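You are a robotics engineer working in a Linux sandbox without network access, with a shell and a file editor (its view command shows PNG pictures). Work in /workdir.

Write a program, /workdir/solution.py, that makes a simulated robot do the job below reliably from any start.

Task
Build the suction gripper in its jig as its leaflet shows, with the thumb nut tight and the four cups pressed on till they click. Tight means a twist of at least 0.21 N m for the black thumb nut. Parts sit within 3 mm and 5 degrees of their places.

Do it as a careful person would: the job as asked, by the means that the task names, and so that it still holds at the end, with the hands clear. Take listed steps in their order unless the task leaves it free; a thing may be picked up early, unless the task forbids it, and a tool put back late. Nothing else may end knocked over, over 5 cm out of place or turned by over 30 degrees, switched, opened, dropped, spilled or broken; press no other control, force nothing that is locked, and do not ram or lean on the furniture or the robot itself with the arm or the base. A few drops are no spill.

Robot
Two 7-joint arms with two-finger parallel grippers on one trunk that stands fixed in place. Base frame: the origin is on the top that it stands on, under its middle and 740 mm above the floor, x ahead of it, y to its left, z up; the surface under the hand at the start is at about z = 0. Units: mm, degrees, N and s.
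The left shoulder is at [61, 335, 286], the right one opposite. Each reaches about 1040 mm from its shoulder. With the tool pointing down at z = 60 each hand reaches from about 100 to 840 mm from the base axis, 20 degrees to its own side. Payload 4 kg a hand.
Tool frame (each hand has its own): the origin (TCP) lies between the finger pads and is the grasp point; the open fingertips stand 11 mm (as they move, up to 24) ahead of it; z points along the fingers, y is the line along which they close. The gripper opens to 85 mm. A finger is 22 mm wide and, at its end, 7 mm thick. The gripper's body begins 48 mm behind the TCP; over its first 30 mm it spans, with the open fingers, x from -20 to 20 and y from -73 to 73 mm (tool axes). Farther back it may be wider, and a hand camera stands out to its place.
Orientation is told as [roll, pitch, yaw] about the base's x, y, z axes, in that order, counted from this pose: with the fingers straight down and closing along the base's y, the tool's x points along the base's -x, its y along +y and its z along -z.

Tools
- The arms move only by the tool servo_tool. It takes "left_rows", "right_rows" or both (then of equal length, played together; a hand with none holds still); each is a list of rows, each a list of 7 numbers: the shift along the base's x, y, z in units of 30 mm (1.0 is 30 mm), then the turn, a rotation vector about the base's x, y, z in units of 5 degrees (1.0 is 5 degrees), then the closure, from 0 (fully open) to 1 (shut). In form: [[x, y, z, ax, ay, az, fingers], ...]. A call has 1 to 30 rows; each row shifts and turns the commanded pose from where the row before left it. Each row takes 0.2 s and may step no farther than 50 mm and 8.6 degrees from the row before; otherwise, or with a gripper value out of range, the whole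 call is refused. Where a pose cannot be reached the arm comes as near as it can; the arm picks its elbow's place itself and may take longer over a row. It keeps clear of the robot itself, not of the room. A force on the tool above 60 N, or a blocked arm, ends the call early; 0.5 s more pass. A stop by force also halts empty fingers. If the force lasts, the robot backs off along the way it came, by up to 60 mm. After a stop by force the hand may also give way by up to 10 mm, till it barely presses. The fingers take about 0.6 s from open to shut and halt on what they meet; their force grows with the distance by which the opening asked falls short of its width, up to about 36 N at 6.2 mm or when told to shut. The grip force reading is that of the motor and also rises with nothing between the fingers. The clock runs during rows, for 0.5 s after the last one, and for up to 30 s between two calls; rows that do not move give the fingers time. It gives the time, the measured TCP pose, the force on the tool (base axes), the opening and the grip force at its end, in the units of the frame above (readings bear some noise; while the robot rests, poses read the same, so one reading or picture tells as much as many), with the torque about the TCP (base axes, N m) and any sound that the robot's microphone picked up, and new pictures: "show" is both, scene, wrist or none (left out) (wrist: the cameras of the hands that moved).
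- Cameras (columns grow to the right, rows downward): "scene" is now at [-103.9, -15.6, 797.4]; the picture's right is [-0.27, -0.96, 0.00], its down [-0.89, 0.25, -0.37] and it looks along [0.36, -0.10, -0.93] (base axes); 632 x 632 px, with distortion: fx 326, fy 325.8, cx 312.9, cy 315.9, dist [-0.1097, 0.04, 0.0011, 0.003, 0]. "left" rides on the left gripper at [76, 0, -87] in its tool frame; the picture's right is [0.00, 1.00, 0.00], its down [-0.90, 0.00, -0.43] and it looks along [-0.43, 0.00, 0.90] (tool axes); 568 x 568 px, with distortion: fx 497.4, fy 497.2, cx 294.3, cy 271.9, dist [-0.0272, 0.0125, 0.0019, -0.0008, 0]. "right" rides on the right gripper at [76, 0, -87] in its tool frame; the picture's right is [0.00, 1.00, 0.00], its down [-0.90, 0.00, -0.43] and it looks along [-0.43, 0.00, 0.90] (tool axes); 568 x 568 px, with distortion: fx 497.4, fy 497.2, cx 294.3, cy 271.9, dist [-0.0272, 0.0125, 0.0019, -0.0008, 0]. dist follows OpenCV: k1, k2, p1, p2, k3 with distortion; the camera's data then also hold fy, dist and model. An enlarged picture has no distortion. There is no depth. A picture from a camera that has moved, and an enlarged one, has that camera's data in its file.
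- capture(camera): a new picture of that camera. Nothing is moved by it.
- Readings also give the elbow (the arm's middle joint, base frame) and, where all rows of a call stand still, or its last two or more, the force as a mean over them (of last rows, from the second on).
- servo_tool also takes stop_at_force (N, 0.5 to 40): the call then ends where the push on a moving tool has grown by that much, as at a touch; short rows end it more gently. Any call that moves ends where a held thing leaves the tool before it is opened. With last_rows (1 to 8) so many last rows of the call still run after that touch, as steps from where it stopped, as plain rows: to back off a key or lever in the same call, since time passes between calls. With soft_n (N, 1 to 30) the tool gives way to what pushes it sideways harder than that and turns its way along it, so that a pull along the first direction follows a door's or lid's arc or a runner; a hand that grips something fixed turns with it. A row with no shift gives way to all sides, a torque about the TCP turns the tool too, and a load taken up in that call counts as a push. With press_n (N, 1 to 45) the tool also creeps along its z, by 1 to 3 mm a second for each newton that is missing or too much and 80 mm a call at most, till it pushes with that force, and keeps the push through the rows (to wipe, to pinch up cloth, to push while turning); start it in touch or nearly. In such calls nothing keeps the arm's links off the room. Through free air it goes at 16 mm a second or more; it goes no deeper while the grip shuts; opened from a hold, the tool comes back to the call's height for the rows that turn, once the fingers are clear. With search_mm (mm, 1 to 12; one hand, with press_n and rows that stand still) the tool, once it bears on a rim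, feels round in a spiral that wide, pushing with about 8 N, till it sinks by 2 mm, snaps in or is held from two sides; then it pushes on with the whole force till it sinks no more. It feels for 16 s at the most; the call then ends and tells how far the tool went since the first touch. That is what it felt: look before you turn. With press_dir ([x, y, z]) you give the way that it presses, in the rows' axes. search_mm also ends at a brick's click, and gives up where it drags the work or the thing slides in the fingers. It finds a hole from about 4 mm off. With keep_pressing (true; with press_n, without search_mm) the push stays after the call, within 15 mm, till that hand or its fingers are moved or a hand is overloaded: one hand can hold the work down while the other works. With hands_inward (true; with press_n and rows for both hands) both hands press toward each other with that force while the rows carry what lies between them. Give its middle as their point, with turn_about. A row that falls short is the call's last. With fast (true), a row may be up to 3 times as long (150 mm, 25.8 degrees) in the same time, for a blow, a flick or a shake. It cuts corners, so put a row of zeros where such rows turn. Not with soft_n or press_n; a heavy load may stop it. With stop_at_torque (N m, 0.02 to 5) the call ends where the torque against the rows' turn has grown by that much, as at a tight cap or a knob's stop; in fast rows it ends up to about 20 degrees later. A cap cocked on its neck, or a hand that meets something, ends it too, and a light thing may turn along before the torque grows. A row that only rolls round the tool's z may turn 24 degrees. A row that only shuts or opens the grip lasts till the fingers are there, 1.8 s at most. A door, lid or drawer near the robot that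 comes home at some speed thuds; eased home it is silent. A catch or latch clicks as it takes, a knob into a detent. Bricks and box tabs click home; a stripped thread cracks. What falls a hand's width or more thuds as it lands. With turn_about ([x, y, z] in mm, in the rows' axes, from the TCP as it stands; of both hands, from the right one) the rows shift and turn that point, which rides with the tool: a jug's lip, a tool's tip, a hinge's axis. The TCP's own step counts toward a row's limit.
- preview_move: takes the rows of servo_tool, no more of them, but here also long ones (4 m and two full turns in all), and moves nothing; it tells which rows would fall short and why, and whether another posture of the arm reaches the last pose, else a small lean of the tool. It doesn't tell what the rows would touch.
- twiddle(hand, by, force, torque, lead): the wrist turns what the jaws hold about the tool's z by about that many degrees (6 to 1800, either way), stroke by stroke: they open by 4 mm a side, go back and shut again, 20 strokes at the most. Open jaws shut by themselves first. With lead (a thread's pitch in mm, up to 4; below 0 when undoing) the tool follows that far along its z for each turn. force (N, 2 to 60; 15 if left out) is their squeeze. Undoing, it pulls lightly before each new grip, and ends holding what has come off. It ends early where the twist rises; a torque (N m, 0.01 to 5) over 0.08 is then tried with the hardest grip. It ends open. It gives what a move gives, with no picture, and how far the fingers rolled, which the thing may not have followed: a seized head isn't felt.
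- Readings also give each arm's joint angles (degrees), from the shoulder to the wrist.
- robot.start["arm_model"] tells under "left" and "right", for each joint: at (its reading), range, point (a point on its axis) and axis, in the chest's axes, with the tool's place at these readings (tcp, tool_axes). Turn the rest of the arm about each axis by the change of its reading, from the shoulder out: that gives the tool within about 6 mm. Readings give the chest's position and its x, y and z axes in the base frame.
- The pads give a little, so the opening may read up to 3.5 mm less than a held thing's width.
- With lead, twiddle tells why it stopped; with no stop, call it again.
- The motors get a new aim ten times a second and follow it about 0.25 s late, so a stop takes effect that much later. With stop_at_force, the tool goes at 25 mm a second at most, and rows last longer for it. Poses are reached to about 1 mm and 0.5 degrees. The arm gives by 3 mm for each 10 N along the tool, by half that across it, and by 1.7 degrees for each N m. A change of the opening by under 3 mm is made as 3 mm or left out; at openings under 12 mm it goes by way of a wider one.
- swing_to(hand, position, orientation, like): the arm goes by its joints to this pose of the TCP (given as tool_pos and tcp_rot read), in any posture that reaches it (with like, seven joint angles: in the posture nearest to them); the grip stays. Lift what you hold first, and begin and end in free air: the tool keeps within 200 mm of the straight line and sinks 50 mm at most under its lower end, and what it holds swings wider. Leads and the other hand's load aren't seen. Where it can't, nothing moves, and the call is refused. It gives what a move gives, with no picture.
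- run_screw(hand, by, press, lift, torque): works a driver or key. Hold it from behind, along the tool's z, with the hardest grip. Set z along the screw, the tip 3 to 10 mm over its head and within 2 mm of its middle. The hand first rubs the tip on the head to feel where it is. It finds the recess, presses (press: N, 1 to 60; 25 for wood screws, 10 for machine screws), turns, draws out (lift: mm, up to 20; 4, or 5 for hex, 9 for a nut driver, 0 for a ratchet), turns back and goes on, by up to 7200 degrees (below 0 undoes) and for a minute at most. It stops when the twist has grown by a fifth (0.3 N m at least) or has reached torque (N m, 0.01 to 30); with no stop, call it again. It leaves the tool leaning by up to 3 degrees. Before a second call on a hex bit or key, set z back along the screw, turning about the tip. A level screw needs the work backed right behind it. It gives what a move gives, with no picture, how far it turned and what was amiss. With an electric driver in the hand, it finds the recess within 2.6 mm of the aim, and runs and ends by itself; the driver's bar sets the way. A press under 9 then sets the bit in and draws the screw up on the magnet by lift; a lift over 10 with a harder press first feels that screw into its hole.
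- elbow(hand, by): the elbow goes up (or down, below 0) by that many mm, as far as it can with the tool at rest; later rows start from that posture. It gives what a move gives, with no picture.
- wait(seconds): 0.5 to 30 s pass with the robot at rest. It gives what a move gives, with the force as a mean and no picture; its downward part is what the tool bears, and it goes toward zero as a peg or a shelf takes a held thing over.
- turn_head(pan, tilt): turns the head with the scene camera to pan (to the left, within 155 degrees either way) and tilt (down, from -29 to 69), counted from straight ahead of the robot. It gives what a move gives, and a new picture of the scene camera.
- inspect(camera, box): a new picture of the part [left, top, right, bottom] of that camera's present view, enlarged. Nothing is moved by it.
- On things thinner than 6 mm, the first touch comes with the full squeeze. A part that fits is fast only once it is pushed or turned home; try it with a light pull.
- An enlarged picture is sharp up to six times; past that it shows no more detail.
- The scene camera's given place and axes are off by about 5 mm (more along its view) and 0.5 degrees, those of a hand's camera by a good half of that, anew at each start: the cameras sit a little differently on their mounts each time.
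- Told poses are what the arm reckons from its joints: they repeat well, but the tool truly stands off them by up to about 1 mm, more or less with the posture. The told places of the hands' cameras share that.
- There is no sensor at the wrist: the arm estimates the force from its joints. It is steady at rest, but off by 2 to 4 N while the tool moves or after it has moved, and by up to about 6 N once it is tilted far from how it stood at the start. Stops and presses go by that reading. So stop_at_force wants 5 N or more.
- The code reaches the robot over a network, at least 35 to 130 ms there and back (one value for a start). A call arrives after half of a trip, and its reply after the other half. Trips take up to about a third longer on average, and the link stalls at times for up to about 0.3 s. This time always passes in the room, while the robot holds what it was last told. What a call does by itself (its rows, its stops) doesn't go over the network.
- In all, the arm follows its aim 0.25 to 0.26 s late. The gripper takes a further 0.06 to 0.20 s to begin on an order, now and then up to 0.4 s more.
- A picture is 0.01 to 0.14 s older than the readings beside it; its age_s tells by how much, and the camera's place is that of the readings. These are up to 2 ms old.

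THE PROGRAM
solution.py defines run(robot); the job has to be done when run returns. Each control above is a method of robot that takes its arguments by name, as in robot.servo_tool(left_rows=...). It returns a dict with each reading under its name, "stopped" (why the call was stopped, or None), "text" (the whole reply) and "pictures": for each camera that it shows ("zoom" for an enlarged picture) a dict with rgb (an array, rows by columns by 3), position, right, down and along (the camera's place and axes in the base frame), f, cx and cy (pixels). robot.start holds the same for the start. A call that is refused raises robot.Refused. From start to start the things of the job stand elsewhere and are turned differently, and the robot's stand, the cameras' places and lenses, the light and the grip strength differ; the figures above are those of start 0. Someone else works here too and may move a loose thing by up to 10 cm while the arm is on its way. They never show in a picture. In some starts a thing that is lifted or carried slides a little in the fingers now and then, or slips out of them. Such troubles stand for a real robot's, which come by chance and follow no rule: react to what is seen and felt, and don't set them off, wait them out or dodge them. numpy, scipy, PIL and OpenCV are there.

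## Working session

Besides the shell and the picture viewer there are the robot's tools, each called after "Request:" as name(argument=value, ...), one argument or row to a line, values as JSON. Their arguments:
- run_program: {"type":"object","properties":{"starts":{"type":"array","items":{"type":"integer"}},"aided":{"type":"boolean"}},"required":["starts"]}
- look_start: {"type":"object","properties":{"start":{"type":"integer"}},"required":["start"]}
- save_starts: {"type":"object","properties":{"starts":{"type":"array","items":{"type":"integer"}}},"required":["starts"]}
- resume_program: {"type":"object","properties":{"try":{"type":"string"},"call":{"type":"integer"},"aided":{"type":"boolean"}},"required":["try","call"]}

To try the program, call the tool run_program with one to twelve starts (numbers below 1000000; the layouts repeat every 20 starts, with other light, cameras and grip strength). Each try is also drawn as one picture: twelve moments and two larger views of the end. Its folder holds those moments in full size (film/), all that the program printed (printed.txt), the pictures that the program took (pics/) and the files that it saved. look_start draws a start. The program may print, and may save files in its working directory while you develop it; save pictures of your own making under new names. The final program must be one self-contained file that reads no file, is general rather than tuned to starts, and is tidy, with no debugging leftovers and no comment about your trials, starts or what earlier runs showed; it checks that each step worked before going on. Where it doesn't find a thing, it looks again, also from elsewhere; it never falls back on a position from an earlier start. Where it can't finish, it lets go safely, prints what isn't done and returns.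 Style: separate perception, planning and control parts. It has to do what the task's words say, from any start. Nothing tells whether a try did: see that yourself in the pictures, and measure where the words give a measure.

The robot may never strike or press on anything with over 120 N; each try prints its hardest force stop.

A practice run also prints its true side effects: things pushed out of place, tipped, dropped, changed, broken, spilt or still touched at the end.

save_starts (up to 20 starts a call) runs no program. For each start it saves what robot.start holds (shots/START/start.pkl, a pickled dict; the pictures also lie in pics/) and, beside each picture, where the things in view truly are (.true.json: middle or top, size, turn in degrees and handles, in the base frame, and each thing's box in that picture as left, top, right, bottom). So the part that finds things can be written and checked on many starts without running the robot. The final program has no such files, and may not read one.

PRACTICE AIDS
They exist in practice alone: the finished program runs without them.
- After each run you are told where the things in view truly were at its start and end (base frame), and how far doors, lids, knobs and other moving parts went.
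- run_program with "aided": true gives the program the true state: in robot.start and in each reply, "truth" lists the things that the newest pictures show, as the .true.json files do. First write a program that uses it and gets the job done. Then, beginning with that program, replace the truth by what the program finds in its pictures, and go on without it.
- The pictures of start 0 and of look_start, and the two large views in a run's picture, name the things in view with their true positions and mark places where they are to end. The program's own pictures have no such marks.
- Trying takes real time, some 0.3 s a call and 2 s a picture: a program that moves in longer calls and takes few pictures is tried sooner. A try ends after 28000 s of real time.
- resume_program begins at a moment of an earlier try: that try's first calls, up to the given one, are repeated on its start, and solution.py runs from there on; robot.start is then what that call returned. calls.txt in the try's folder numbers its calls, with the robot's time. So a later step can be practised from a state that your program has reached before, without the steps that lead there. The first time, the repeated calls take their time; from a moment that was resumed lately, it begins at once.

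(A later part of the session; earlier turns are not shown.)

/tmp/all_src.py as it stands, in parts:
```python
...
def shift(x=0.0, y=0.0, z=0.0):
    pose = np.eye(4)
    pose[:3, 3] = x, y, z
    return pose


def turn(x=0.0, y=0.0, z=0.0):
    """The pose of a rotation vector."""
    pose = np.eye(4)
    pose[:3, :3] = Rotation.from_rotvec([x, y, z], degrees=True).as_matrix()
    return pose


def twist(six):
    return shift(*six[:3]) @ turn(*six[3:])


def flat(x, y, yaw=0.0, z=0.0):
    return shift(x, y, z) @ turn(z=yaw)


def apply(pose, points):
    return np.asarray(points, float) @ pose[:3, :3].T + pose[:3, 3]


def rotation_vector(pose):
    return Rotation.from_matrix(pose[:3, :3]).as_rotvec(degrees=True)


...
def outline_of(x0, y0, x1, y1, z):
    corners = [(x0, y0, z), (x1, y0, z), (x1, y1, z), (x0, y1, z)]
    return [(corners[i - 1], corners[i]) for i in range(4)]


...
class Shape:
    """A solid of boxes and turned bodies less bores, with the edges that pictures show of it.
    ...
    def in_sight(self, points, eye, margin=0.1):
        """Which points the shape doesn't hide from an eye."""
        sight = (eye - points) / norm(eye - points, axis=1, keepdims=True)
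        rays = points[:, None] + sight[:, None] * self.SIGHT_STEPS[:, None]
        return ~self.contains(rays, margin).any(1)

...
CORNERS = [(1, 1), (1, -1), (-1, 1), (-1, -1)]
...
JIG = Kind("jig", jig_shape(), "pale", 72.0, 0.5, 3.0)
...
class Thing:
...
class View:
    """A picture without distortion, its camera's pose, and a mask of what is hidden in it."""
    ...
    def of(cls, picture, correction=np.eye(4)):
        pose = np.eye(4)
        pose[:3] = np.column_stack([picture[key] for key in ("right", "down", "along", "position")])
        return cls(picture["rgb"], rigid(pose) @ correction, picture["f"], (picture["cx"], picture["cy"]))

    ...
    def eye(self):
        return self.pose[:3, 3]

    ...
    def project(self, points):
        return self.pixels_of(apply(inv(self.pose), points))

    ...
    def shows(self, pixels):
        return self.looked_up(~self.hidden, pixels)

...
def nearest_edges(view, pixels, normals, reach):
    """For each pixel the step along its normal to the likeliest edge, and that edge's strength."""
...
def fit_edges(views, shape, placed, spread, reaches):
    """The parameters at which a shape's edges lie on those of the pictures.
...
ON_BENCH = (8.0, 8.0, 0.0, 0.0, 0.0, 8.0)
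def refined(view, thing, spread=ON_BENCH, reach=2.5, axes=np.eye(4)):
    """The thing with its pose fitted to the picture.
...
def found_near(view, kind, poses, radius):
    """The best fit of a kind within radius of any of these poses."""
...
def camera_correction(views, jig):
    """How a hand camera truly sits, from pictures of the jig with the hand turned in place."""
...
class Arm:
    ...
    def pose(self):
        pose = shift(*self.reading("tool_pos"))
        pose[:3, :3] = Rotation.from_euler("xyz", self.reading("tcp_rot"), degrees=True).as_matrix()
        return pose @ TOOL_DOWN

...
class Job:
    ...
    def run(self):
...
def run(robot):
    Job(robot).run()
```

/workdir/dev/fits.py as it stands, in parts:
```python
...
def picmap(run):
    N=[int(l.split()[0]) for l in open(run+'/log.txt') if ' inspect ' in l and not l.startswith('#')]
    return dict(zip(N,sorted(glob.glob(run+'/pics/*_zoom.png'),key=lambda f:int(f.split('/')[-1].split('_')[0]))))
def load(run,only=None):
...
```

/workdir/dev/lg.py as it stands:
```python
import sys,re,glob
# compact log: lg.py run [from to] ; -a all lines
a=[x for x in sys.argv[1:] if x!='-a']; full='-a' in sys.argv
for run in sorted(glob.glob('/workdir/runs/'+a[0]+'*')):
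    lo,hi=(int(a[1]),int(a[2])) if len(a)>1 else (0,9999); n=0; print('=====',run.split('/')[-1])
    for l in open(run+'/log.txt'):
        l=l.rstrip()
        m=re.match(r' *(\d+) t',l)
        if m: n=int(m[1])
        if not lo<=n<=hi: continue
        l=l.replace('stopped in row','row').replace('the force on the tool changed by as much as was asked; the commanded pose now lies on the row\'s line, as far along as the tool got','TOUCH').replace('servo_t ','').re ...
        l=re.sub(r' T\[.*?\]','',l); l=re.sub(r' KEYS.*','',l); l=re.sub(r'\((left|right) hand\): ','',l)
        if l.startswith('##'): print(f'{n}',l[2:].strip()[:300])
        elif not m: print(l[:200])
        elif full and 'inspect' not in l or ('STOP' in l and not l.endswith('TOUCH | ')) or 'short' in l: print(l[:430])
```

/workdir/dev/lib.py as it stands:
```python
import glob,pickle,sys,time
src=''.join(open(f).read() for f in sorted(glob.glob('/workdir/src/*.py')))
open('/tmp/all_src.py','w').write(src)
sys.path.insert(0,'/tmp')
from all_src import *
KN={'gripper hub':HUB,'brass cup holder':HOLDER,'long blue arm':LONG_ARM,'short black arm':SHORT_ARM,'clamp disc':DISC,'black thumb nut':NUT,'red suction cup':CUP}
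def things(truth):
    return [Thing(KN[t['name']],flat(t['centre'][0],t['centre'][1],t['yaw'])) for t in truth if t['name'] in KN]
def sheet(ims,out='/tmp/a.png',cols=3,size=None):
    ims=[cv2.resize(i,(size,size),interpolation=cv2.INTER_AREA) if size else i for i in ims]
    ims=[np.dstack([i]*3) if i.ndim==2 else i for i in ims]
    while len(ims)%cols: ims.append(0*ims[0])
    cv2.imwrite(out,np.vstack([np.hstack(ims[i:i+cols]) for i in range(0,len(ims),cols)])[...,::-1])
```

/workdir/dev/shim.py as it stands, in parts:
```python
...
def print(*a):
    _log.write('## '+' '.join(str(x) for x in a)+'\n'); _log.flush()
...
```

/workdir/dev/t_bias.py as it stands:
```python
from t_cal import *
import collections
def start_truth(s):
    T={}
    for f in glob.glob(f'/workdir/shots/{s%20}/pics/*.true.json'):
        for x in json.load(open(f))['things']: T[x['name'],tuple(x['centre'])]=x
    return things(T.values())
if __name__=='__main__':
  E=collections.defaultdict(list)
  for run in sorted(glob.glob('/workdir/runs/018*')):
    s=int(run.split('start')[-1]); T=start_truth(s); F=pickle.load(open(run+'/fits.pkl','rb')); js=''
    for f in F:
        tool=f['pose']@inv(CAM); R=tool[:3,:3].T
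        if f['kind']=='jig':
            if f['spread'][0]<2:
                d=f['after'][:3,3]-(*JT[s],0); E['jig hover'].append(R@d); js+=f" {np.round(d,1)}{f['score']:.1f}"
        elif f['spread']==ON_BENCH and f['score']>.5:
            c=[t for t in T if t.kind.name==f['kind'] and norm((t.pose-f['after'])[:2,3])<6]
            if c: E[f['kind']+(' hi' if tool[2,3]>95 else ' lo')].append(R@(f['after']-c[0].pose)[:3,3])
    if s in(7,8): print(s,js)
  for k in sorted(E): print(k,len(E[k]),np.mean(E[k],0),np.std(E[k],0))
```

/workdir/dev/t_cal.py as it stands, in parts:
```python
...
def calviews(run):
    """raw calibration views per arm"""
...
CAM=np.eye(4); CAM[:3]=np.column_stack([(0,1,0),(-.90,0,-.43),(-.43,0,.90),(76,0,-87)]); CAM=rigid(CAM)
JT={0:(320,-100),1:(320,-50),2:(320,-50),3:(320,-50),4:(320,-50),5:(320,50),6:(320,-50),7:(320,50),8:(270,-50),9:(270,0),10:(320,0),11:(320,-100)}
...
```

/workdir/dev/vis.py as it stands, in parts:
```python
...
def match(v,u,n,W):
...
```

View /tmp/a.png

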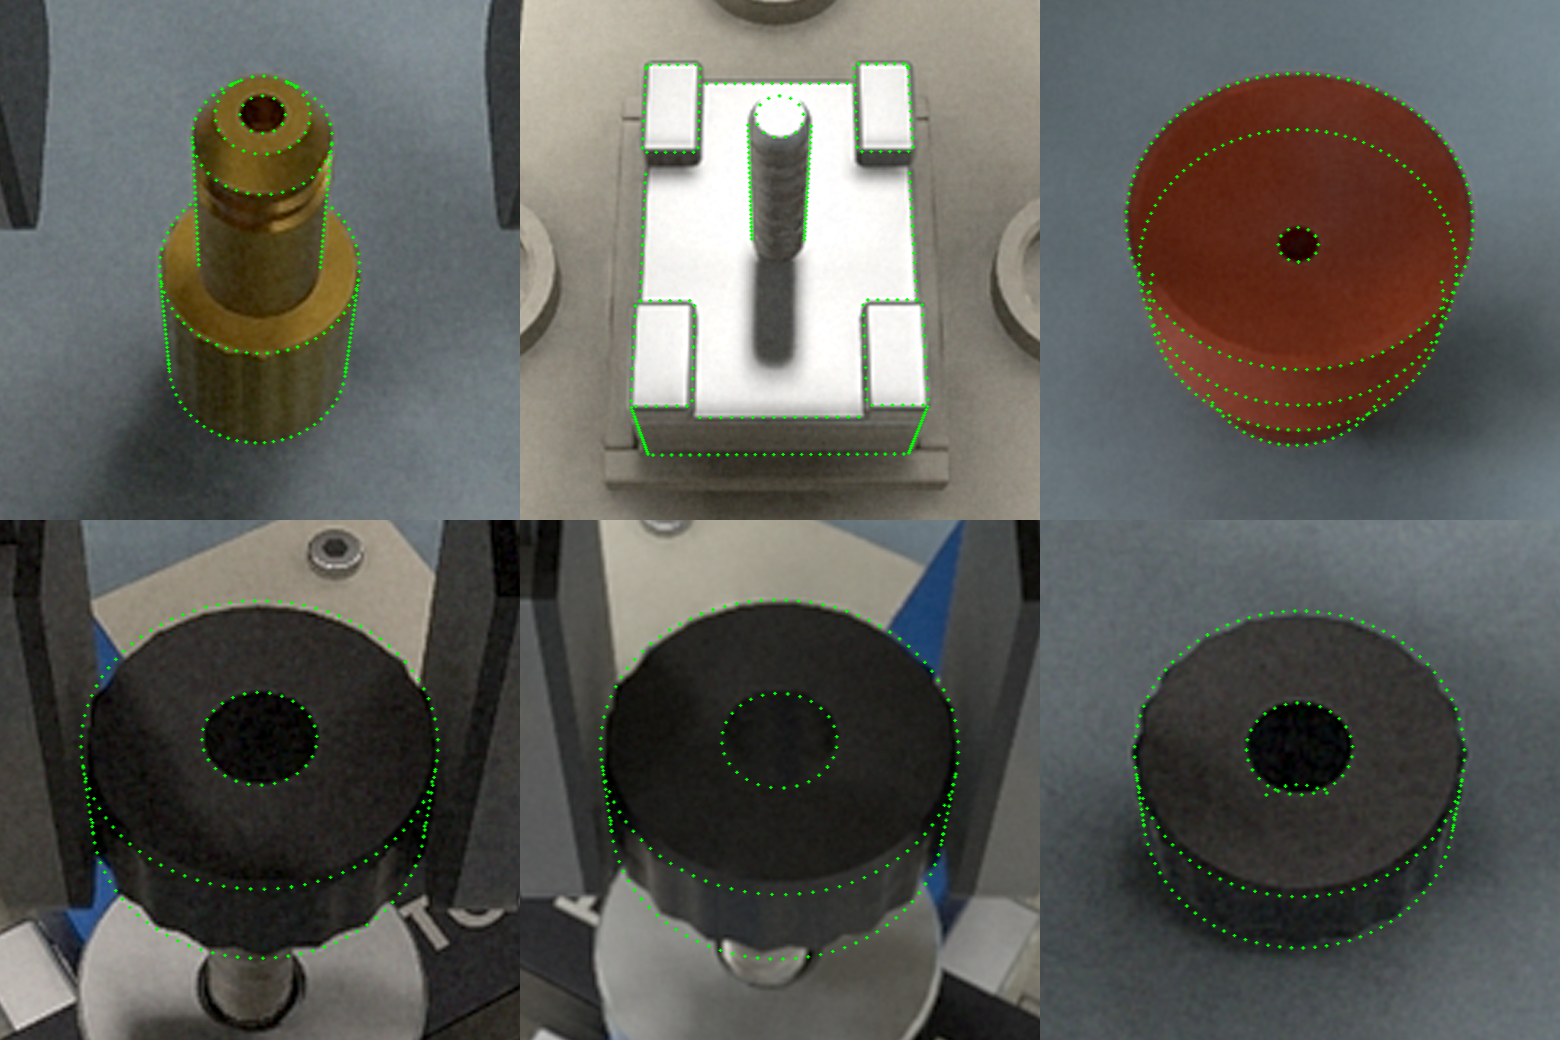

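```bash
cd /workdir/dev && cat > t_reg.py <<'EOF'
from t_bias import *
from multiprocessing import Pool
def one(run):
    s=int(run.split('start')[-1]); T=start_truth(s); out=[]
    for f in load(run,lambda f:f['spread']==ON_BENCH and f['score']>.5 and f['kind']!='jig'):
        c=[t for t in T if t.kind.name==f['kind'] and norm((t.pose-f['after'])[:2,3])<6]
        if not c: continue
        v=f['view']; tool=v.pose@inv(CAM); ax=tool[:3,0]
        t=Thing(f['K'],f['after'])
        fz=refined(v,t,(8,8,8,0,0,8),1.5); fp=refined(v,t,(8,8,0,8,8,8),1.5)
        out.append((f['kind'],tool[2,3]>95,ax@(f['after']-c[0].pose)[:3,3],ax@(fz.pose-c[0].pose)[:3,3],fz.pose[2,3],rotation_vector(fp.pose@inv(t.pose))@tool[:3,1],ax@(v.eye-t.middle),v.eye[2],s))
    return out
R=sum(Pool(8).map(one,sorted(glob.glob('/workdir/runs/018*')+glob.glob('/workdir/runs/017*'))),[])
for k in sorted({r[:2] for r in R}):
    A=np.array([r[2:8] for r in R if r[:2]==k]); print(k,len(A),'ex, ex(free z), z, pitch, off, eye',A.mean(0),A.std(0)[:4])
EOF
nproc; python3 t_reg.py
```

```text
2
('clamp disc', np.False_) 8 ex, ex(free z), z, pitch, off, eye [ -0.22  -0.32  -0.18   0.29  77.72 143.62] [0.58 0.71 0.43 0.76]
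('clamp disc', np.True_) 9 ex, ex(free z), z, pitch, off, eye [  0.16  -0.27  -1.05   0.94  78.69 203.21] [0.63 0.86 0.67 0.66]
('cup holder', np.False_) 45 ex, ex(free z), z, pitch, off, eye [ -1.12  -1.78  -0.93   0.03  76.23 150.82] [0.76 0.79 0.76 0.23]
('cup holder', np.True_) 45 ex, ex(free z), z, pitch, off, eye [ -0.76  -1.68  -2.28  -0.16  77.53 210.91] [0.74 0.74 0.85 0.17]
('hub', np.False_) 12 ex, ex(free z), z, pitch, off, eye [ -0.87  -1.08  -0.47   0.83  76.22 148.01] [0.49 0.5  0.53 0.25]
('hub', np.True_) 12 ex, ex(free z), z, pitch, off, eye [ -0.62  -1.37  -2.21   1.15  75.4  208.01] [0.39 0.48 1.04 0.56]
('long blue arm', np.False_) 8 ex, ex(free z), z, pitch, off, eye [ -0.18   0.08   0.37  -0.15  34.93 142.78] [0.33 0.67 0.53 0.2 ]
('long blue arm', np.True_) 9 ex, ex(free z), z, pitch, off, eye [ -0.08   0.     0.15  -0.09  36.19 203.39] [0.49 0.49 0.75 0.29]
('short black arm', np.False_) 8 ex, ex(free z), z, pitch, off, eye [ -0.27   0.23   0.79  -0.11  40.88 144.05] [0.81 0.64 0.65 0.52]
('short black arm', np.True_) 9 ex, ex(free z), z, pitch, off, eye [ -0.06   0.18   0.57  -0.22  40.86 203.92] [0.82 0.76 1.01 0.62]
('suction cup', np.False_) 29 ex, ex(free z), z, pitch, off, eye [ -0.65  -0.59   0.11   0.02  74.68 144.06] [0.71 0.67 0.37 0.17]
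('suction cup', np.True_) 29 ex, ex(free z), z, pitch, off, eye [ -0.37  -0.54  -0.43   0.03  74.3  203.93] [0.72 0.7  0.57 0.19]
('thumb nut', np.False_) 8 ex, ex(free z), z, pitch, off, eye [ -0.24  -1.93  -2.94   3.62  76.25 142.42] [0.54 0.68 1.16 1.94]
('thumb nut', np.True_) 9 ex, ex(free z), z, pitch, off, eye [  0.07  -0.54  -1.73   2.09  75.05 203.11] [0.38 0.41 1.07 2.93]
```

```bash
cd /workdir/dev && cat > t_sc.py <<'EOF'
from t_bias import *
from multiprocessing import Pool
def rawview(fn):
    j=json.load(open(fn[:-4]+'.json')); j['rgb']=np.array(Image.open(fn).convert('RGB')); return View.of(j)
def one(run):
    s=int(run.split('start')[-1]); M=picmap(run); L={int(l.split()[0]):l.rstrip() for l in open(run+'/log.txt') if re.match(r' *\d+ t',l)}; out=[]
    F=load(run,lambda f:f['kind']=='jig' and f['spread'][0]<2)[:5]
    for h,V in calviews(run).items():
        low=[]
        for f in F:
            if L[f['n']].endswith(h): v=rawview(M[f['n']]); v.hidden=f['view'].hidden; low.append(v)
        if len(low)<3: continue
        J=Thing(JIG,flat(*JT[s],90)); rough=found_near(V[1],JIG,[J.pose@turn(z=y) for y in(-2,0,2)],25)
        c,sup=camera_correction(V,rough); VV=[View(v.rgb,v.pose@c,v.focal,v.centre) for v in V+low]
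        for a,b in zip(VV,V+low): a.hidden=b.hidden
        J=refined(VV[1],rough,reach=6.)
        def placed(x):
            S=shift(z=10)@np.diag([1+x[9]/100,1+x[9]/100,1,1])@shift(z=-10)
            return [v.pose@inv(twist(x[:6]))@inv(v.pose)@shift(*x[10+2*i:12+2*i])@J.pose@flat(*x[6:9])@S for i,v in enumerate(VV)]
        x=fit_edges(VV,JIG.shape,placed,[4]*3+[.5]*3+[2,2,1,2]+[.3]*(2*len(VV)),[6,4,3,2.5,2,2])
        out.append(x[:10]); print(s,h,len(low),x[:10],flush=True)
    return out
if __name__=='__main__':
    R=np.array(sum(Pool(2).map(one,sorted(glob.glob('/workdir/runs/018*'))),[])); print(R.mean(0),R.std(0))
EOF
python3 t_sc.py
```

```text
10 right 3 [-0.01 -0.86  1.06 -0.13 -0.03  0.17 -0.02  0.01 -0.18 -0.4 ]
11 right 3 [-0.69 -1.29  1.51 -0.21  0.13  0.03  0.07 -0.04  0.01 -0.54]
4 right 3 [-1.   -1.37  0.71 -0.25  0.15  0.13  0.28 -0.06 -0.08 -0.27]
5 right 5 [-0.4  -0.74  1.2  -0.11  0.07  0.    0.19  0.08 -0.01 -0.37]
8 left 3 [-0.05 -0.45  1.07 -0.05 -0.    0.15  0.01 -0.09 -0.11 -0.3 ]
7 left 4 [-1.49 -1.28  0.92 -0.21  0.22  0.39  0.24  0.05 -0.26 -0.35]
9 right 5 [-0.39 -0.16  1.17  0.01  0.13 -0.29 -0.06 -0.01  0.3  -0.37]
[-0.57 -0.88  1.09 -0.14  0.1   0.08  0.1  -0.01 -0.05 -0.37] [0.49 0.43 0.23 0.09 0.08 0.19 0.13 0.06 0.17 0.08]
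```

```bash
cd /workdir && python3 dev/lg.py 018_start11 132 150 -a | grep -v "fit " | cut -c1-150; cd dev; python3 fits.py 018_start11 134r 137r 143r 145r 149r 150r 151r 2>&1 | tail -1;  grep -n inspect ../runs/018_start11/log.txt | awk -F'[: ]+' '$2>130 && $2<156{print $2}' | xargs
```

```text
===== 018_start11
132 t252 preview every row is in reach
132 TAKE long blue arm [98.0,-44.0,7.0] right 0.0 -10
132 TIGHT route 7.9
133 t255 n7 d[-177.9,54.3,-72.5] r  p[141.2,-45.7,118.0] r[-0.2,10.0,-2.3] F[2.1,-1.0,-1.6] w39.5 j-32,105
135 t257 n6 d[1.3,-0.7,-60.0] r  p[143.1,-46.4,58.0] r[-0.2,10.0,-1.8] F[1.8,0.3,-0.5] w39.5 j-26,102
137 t258 n3 d[0.6,0.0,-2.0] r  p[143.2,-46.1,55.8] r[-0.1,10.0,-1.3] F[1.8,0.7,-0.1] w39.5 j-26,102
138 t260 n9 d[0.0,0.0,-28.0] r sf p[143.2,-46.2,27.8] r[-0.1,10.0,-1.3] F[1.8,0.6,-0.4] w39.5 j-23,100
139 t262 n3 d[0.0,0.0,0.0] r  p[143.2,-46.2,27.9] r[-0.1,9.9,-1.3] F[1.2,-0.4,5.4] w22.1 j-23,100
140 t264 n8 d[0.0,0.0,87.9] r  p[143.1,-47.7,115.8] r[-0.6,9.6,-0.9] F[2.1,-1.9,-5.7] w22.4 j-32,105
141 t268 n16 d[176.3,-97.1,-0.1] r  p[320.2,-142.7,117.3] r[0.1,10.6,-89.9] F[-0.3,3.6,2.9] w22.1 j-11,74
142 t269 n3 d[-0.1,-0.1,-10.5] r  p[319.5,-143.5,104.9] r[0.0,9.9,-89.8] F[2.0,0.7,-0.9] w22.1 j-11,73
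143 HELD long blue arm s0.80 moved[-2.6,0.4,9.3] [0.0,-13.4,-0.3] tilt 13.4 TRUE d[-0.4,-0.7,2.3] tilt 15
144 t271 n4 d[0.3,-4.9,-1.0] r  p[319.5,-148.4,104.2] r[0.0,23.2,-90.1] F[0.5,-1.6,-1.0] w22.1 j-35,99
145 HELD long blue arm s0.83 moved[0.2,-0.1,0.1] [0.0,0.0,0.0] tilt 0.2 TRUE d[-0.2,-0.9,2.4] tilt 2
146 t272 n3 d[0.0,0.1,0.1] r  p[319.4,-148.5,104.5] r[0.1,23.4,-90.1] F[0.7,-1.4,-1.4] w22.1 j-36,99
147 t278 n26 d[0.0,0.0,-48.0] r sf p[319.8,-148.6,61.1] r[0.1,23.9,-90.1] F[2.0,-1.2,0.3] w22.1 j-37,101 STOP=row 25 TOUCH | 
147 GAP 1.5
148 t280 n3 d[0.0,0.0,0.0] r  p[319.8,-148.5,61.1] r[0.1,23.4,-90.1] F[1.6,-0.8,-0.9] w32.5 j-36,101
149 t282 n7 d[0.0,0.0,70.0] r  p[319.9,-148.5,130.6] r[-0.1,23.2,-90.3] F[1.0,-1.3,-1.8] w32.5 j-36,96
KeyError: 137
134 136 143 145 150 153 155
```

```bash
cd /workdir/dev; python3 fits.py 018_start11 134r 136r 143r 145r 150r 153r 143 145
```

```text
(no output)
```

View /tmp/a.png

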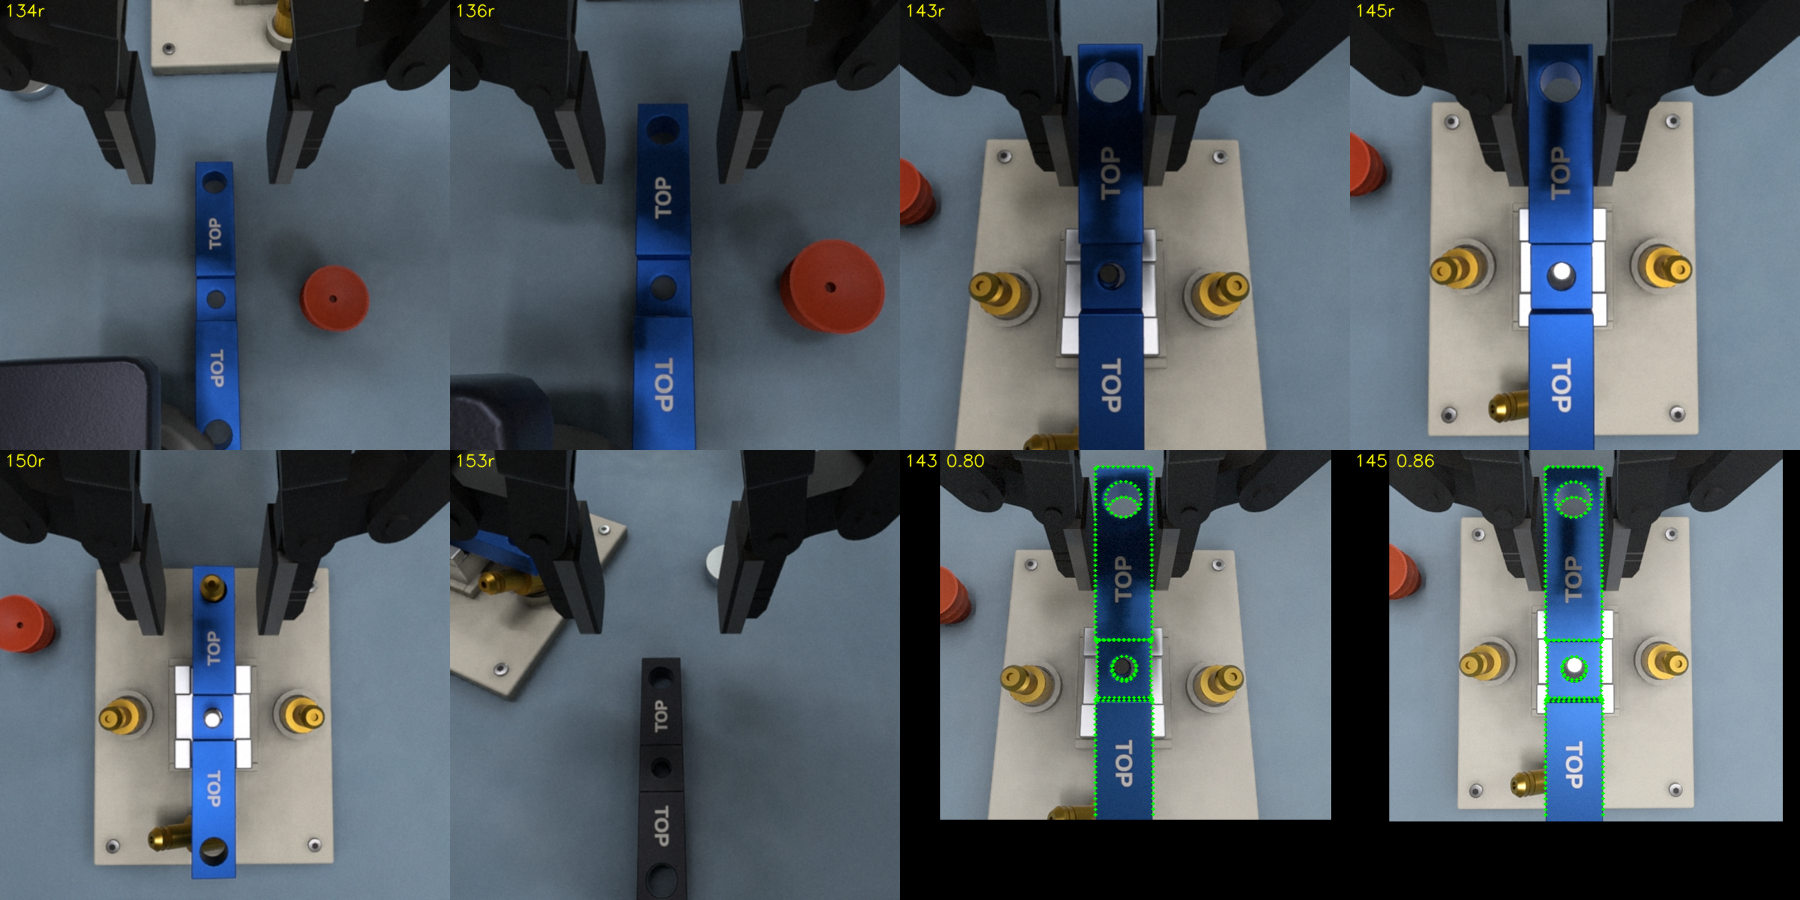

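```bash
cd /workdir/dev && cat > g_joint.py <<'EOF'
from t_sc import *
def jig(p):
    px,py,pz,ox,oy,ix,iy,fz,ro,rz,rc,rb,cz,ax,ay,sx,sy,sr,sz=p
    outer,inner,plate,frame,ring=(ox,oy),(ix,iy),10.,fz,rz
    RP=[(ax,0),(-ax,0),(0,ay),(0,-ay)]
    boxes=[((-px,-py,0),(px,py,plate))]
    for side in(-1,1):
        boxes.append(((-outer[0],side*inner[1],0),(outer[0],side*outer[1],frame))); boxes.append(((side*inner[0],-outer[1],0),(side*outer[0],outer[1],frame)))
    lines=outline_of(-px,-py,px,py,pz)
    for x,y in(outer,inner): lines+=outline_of(-x,-y,x,y,plate)+outline_of(-x,-y,x,y,frame)
    circles=[(ring,ro),(plate,ro),(ring,rc),(cz,rb),(plate,rb)]
    rings=[(x,y,z,r) for x,y in RP for z,r in circles]+[(sx*i,sy*j,sz,sr) for i,j in CORNERS]
    bores=[(x,y,r,f) for x,y in RP for r,f in((rb,plate),(rc,cz))]
    return Shape(boxes,[(x,y,[(ro,9),(ro,ring)]) for x,y in RP],bores,lines,rings,step=2.5)
names='px py pz ox oy ix iy fz ro rz rc rb cz ax ay sx sy sr sz'.split()
p=np.array([90,72,9.5,33.15,26.15,28.6,21.6,16.7,14.5,18,11.5,10.4,16.6,66,50,78,60,3.8,12.])
G=[]
for run in sorted(glob.glob('/workdir/runs/018*')+glob.glob('/workdir/runs/017_start[013]')):
    s=int(run.split('start')[-1]); M=picmap(run); L={int(l.split()[0]):l.rstrip() for l in open(run+'/log.txt') if re.match(r' *\d+ t',l)}
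    F=load(run,lambda f:f['kind']=='jig' and f['spread'][0]<2)[:5]
    for h,V in calviews(run).items():
        low=[]
        for f in F:
            if L[f['n']].endswith(h): v=rawview(M[f['n']]); v.hidden=f['view'].hidden; low.append(v)
        if len(low)<2 or '017' in run and h=='right': continue
        rough=found_near(V[1],JIG,[flat(*JT[s],90+y) for y in(-2,0,2)],25); c,sup=camera_correction(V,rough)
        VV=V+low; J=refined(View(V[1].rgb,V[1].pose@c,V[1].focal,V[1].centre),rough,reach=6.)
        G.append(dict(V=VV,J=J.pose,x=np.r_[c[:3,3],rotation_vector(c),np.zeros(3+3*len(VV))]))
print(len(G))
def poses(g,x): return [v.pose@inv(twist(x[:6]))@inv(v.pose)@shift(*x[9+3*i:12+3*i])@g['J']@flat(*x[6:9]) for i,v in enumerate(g['V'])]
p0=p.copy()
for reach in(5,4,3,3,2.5,2.5,2,2):
    S=jig(p); dS=[]
    for k in range(len(p)):
        for e in(1e-4,-1e-4):
            c=jig(p+e*np.eye(len(p))[k]).creases
            if c.shape==S.creases.shape: dS.append((c-S.creases)[:,:3]/e); break
    H=np.eye(len(p))/.7**2; b=(p-p0)/.7**2; back=[]
    for g in G:
        x=g['x']; P=poses(g,x); Ja=[];Jb=[];E=[];W=[]
        Pk=[poses(g,x+1e-4*u) for u in np.eye(len(x))]
        for i,v in enumerate(g['V']):
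            pts,d=S.creases[:,:3],S.creases[:,3:]; px=v.project(apply(P[i],pts)); ok=S.in_sight(pts,apply(inv(P[i]),v.eye))&v.shows(px)
            pts,d,px=pts[ok],d[ok],px[ok]; al=v.project(apply(P[i],pts+.01*d))-px; al/=norm(al,axis=1,keepdims=True); n=np.c_[al[:,1],-al[:,0]]
            st,w=nearest_edges(v,px,n,reach); E.append(-st); W.append(np.minimum(w/12,1)/(1+(st/(.4*reach))**2)/10)
            Ja.append(np.column_stack([((v.project(apply(P[i],pts+1e-3*q[ok]))-px)*n).sum(1)/1e-3 for q in dS]))
            Jb.append(np.column_stack([((v.project(apply(q[i],pts))-px)*n).sum(1)/1e-4 for q in Pk]))
        A,B,E,W=np.vstack(Ja),np.vstack(Jb),np.concatenate(E),np.concatenate(W)
        pr=1/np.array([3]*3+[.3]*3+[5,5,3]+[.3,.3,.15]*len(g['V']))**2
        Hb=np.linalg.inv(B.T*W@B+np.diag(pr)); gb=B.T@(W*E)+pr*x; C=A.T*W@B
        H+=A.T*W@A-C@Hb@C.T; b+=A.T@(W*E)-C@Hb@gb; back.append((Hb,gb,C))
    dp=-np.linalg.solve(H,b); p+=dp
    for g,(Hb,gb,C) in zip(G,back): g['x']=g['x']-Hb@(gb+C.T@dp)
    print(reach,np.abs(dp).max().round(2),np.mean([g['x'][:6] for g in G],0))
print({n:round(v,2) for n,v in zip(names,p.tolist())}); print(np.sqrt(np.diag(np.linalg.inv(H))))
EOF
python3 g_joint.py
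```

```text
13
5 0.76 [-0.41 -0.8   1.87  0.05 -0.    0.01]
4 0.11 [-0.48 -0.82  2.09  0.05  0.01  0.02]
3 0.16 [-0.52 -0.79  2.09  0.05  0.02  0.02]
3 0.08 [-0.56 -0.8   2.1   0.05  0.02  0.03]
2.5 0.07 [-0.58 -0.81  2.06  0.05  0.03  0.03]
2.5 0.05 [-0.59 -0.81  2.04  0.04  0.03  0.03]
2 0.08 [-0.6  -0.82  1.98  0.04  0.03  0.03]
2 0.06 [-0.6  -0.83  1.96  0.04  0.03  0.04]
{'px': 89.64, 'py': 71.7, 'pz': 8.62, 'ox': 33.04, 'oy': 26.06, 'ix': 28.63, 'iy': 21.58, 'fz': 16.32, 'ro': 14.46, 'rz': 18.11, 'rc': 11.31, 'rb': 10.41, 'cz': 16.46, 'ax': 65.9, 'ay': 49.92, 'sx': 77.93, 'sy': 59.97, 'sr': 3.76, 'sz': 12.03}
[0.06 0.05 0.17 0.03 0.03 0.04 0.04 0.1  0.02 0.07 0.03 0.02 0.08 0.04 0.03 0.06 0.06 0.03 0.12]
```

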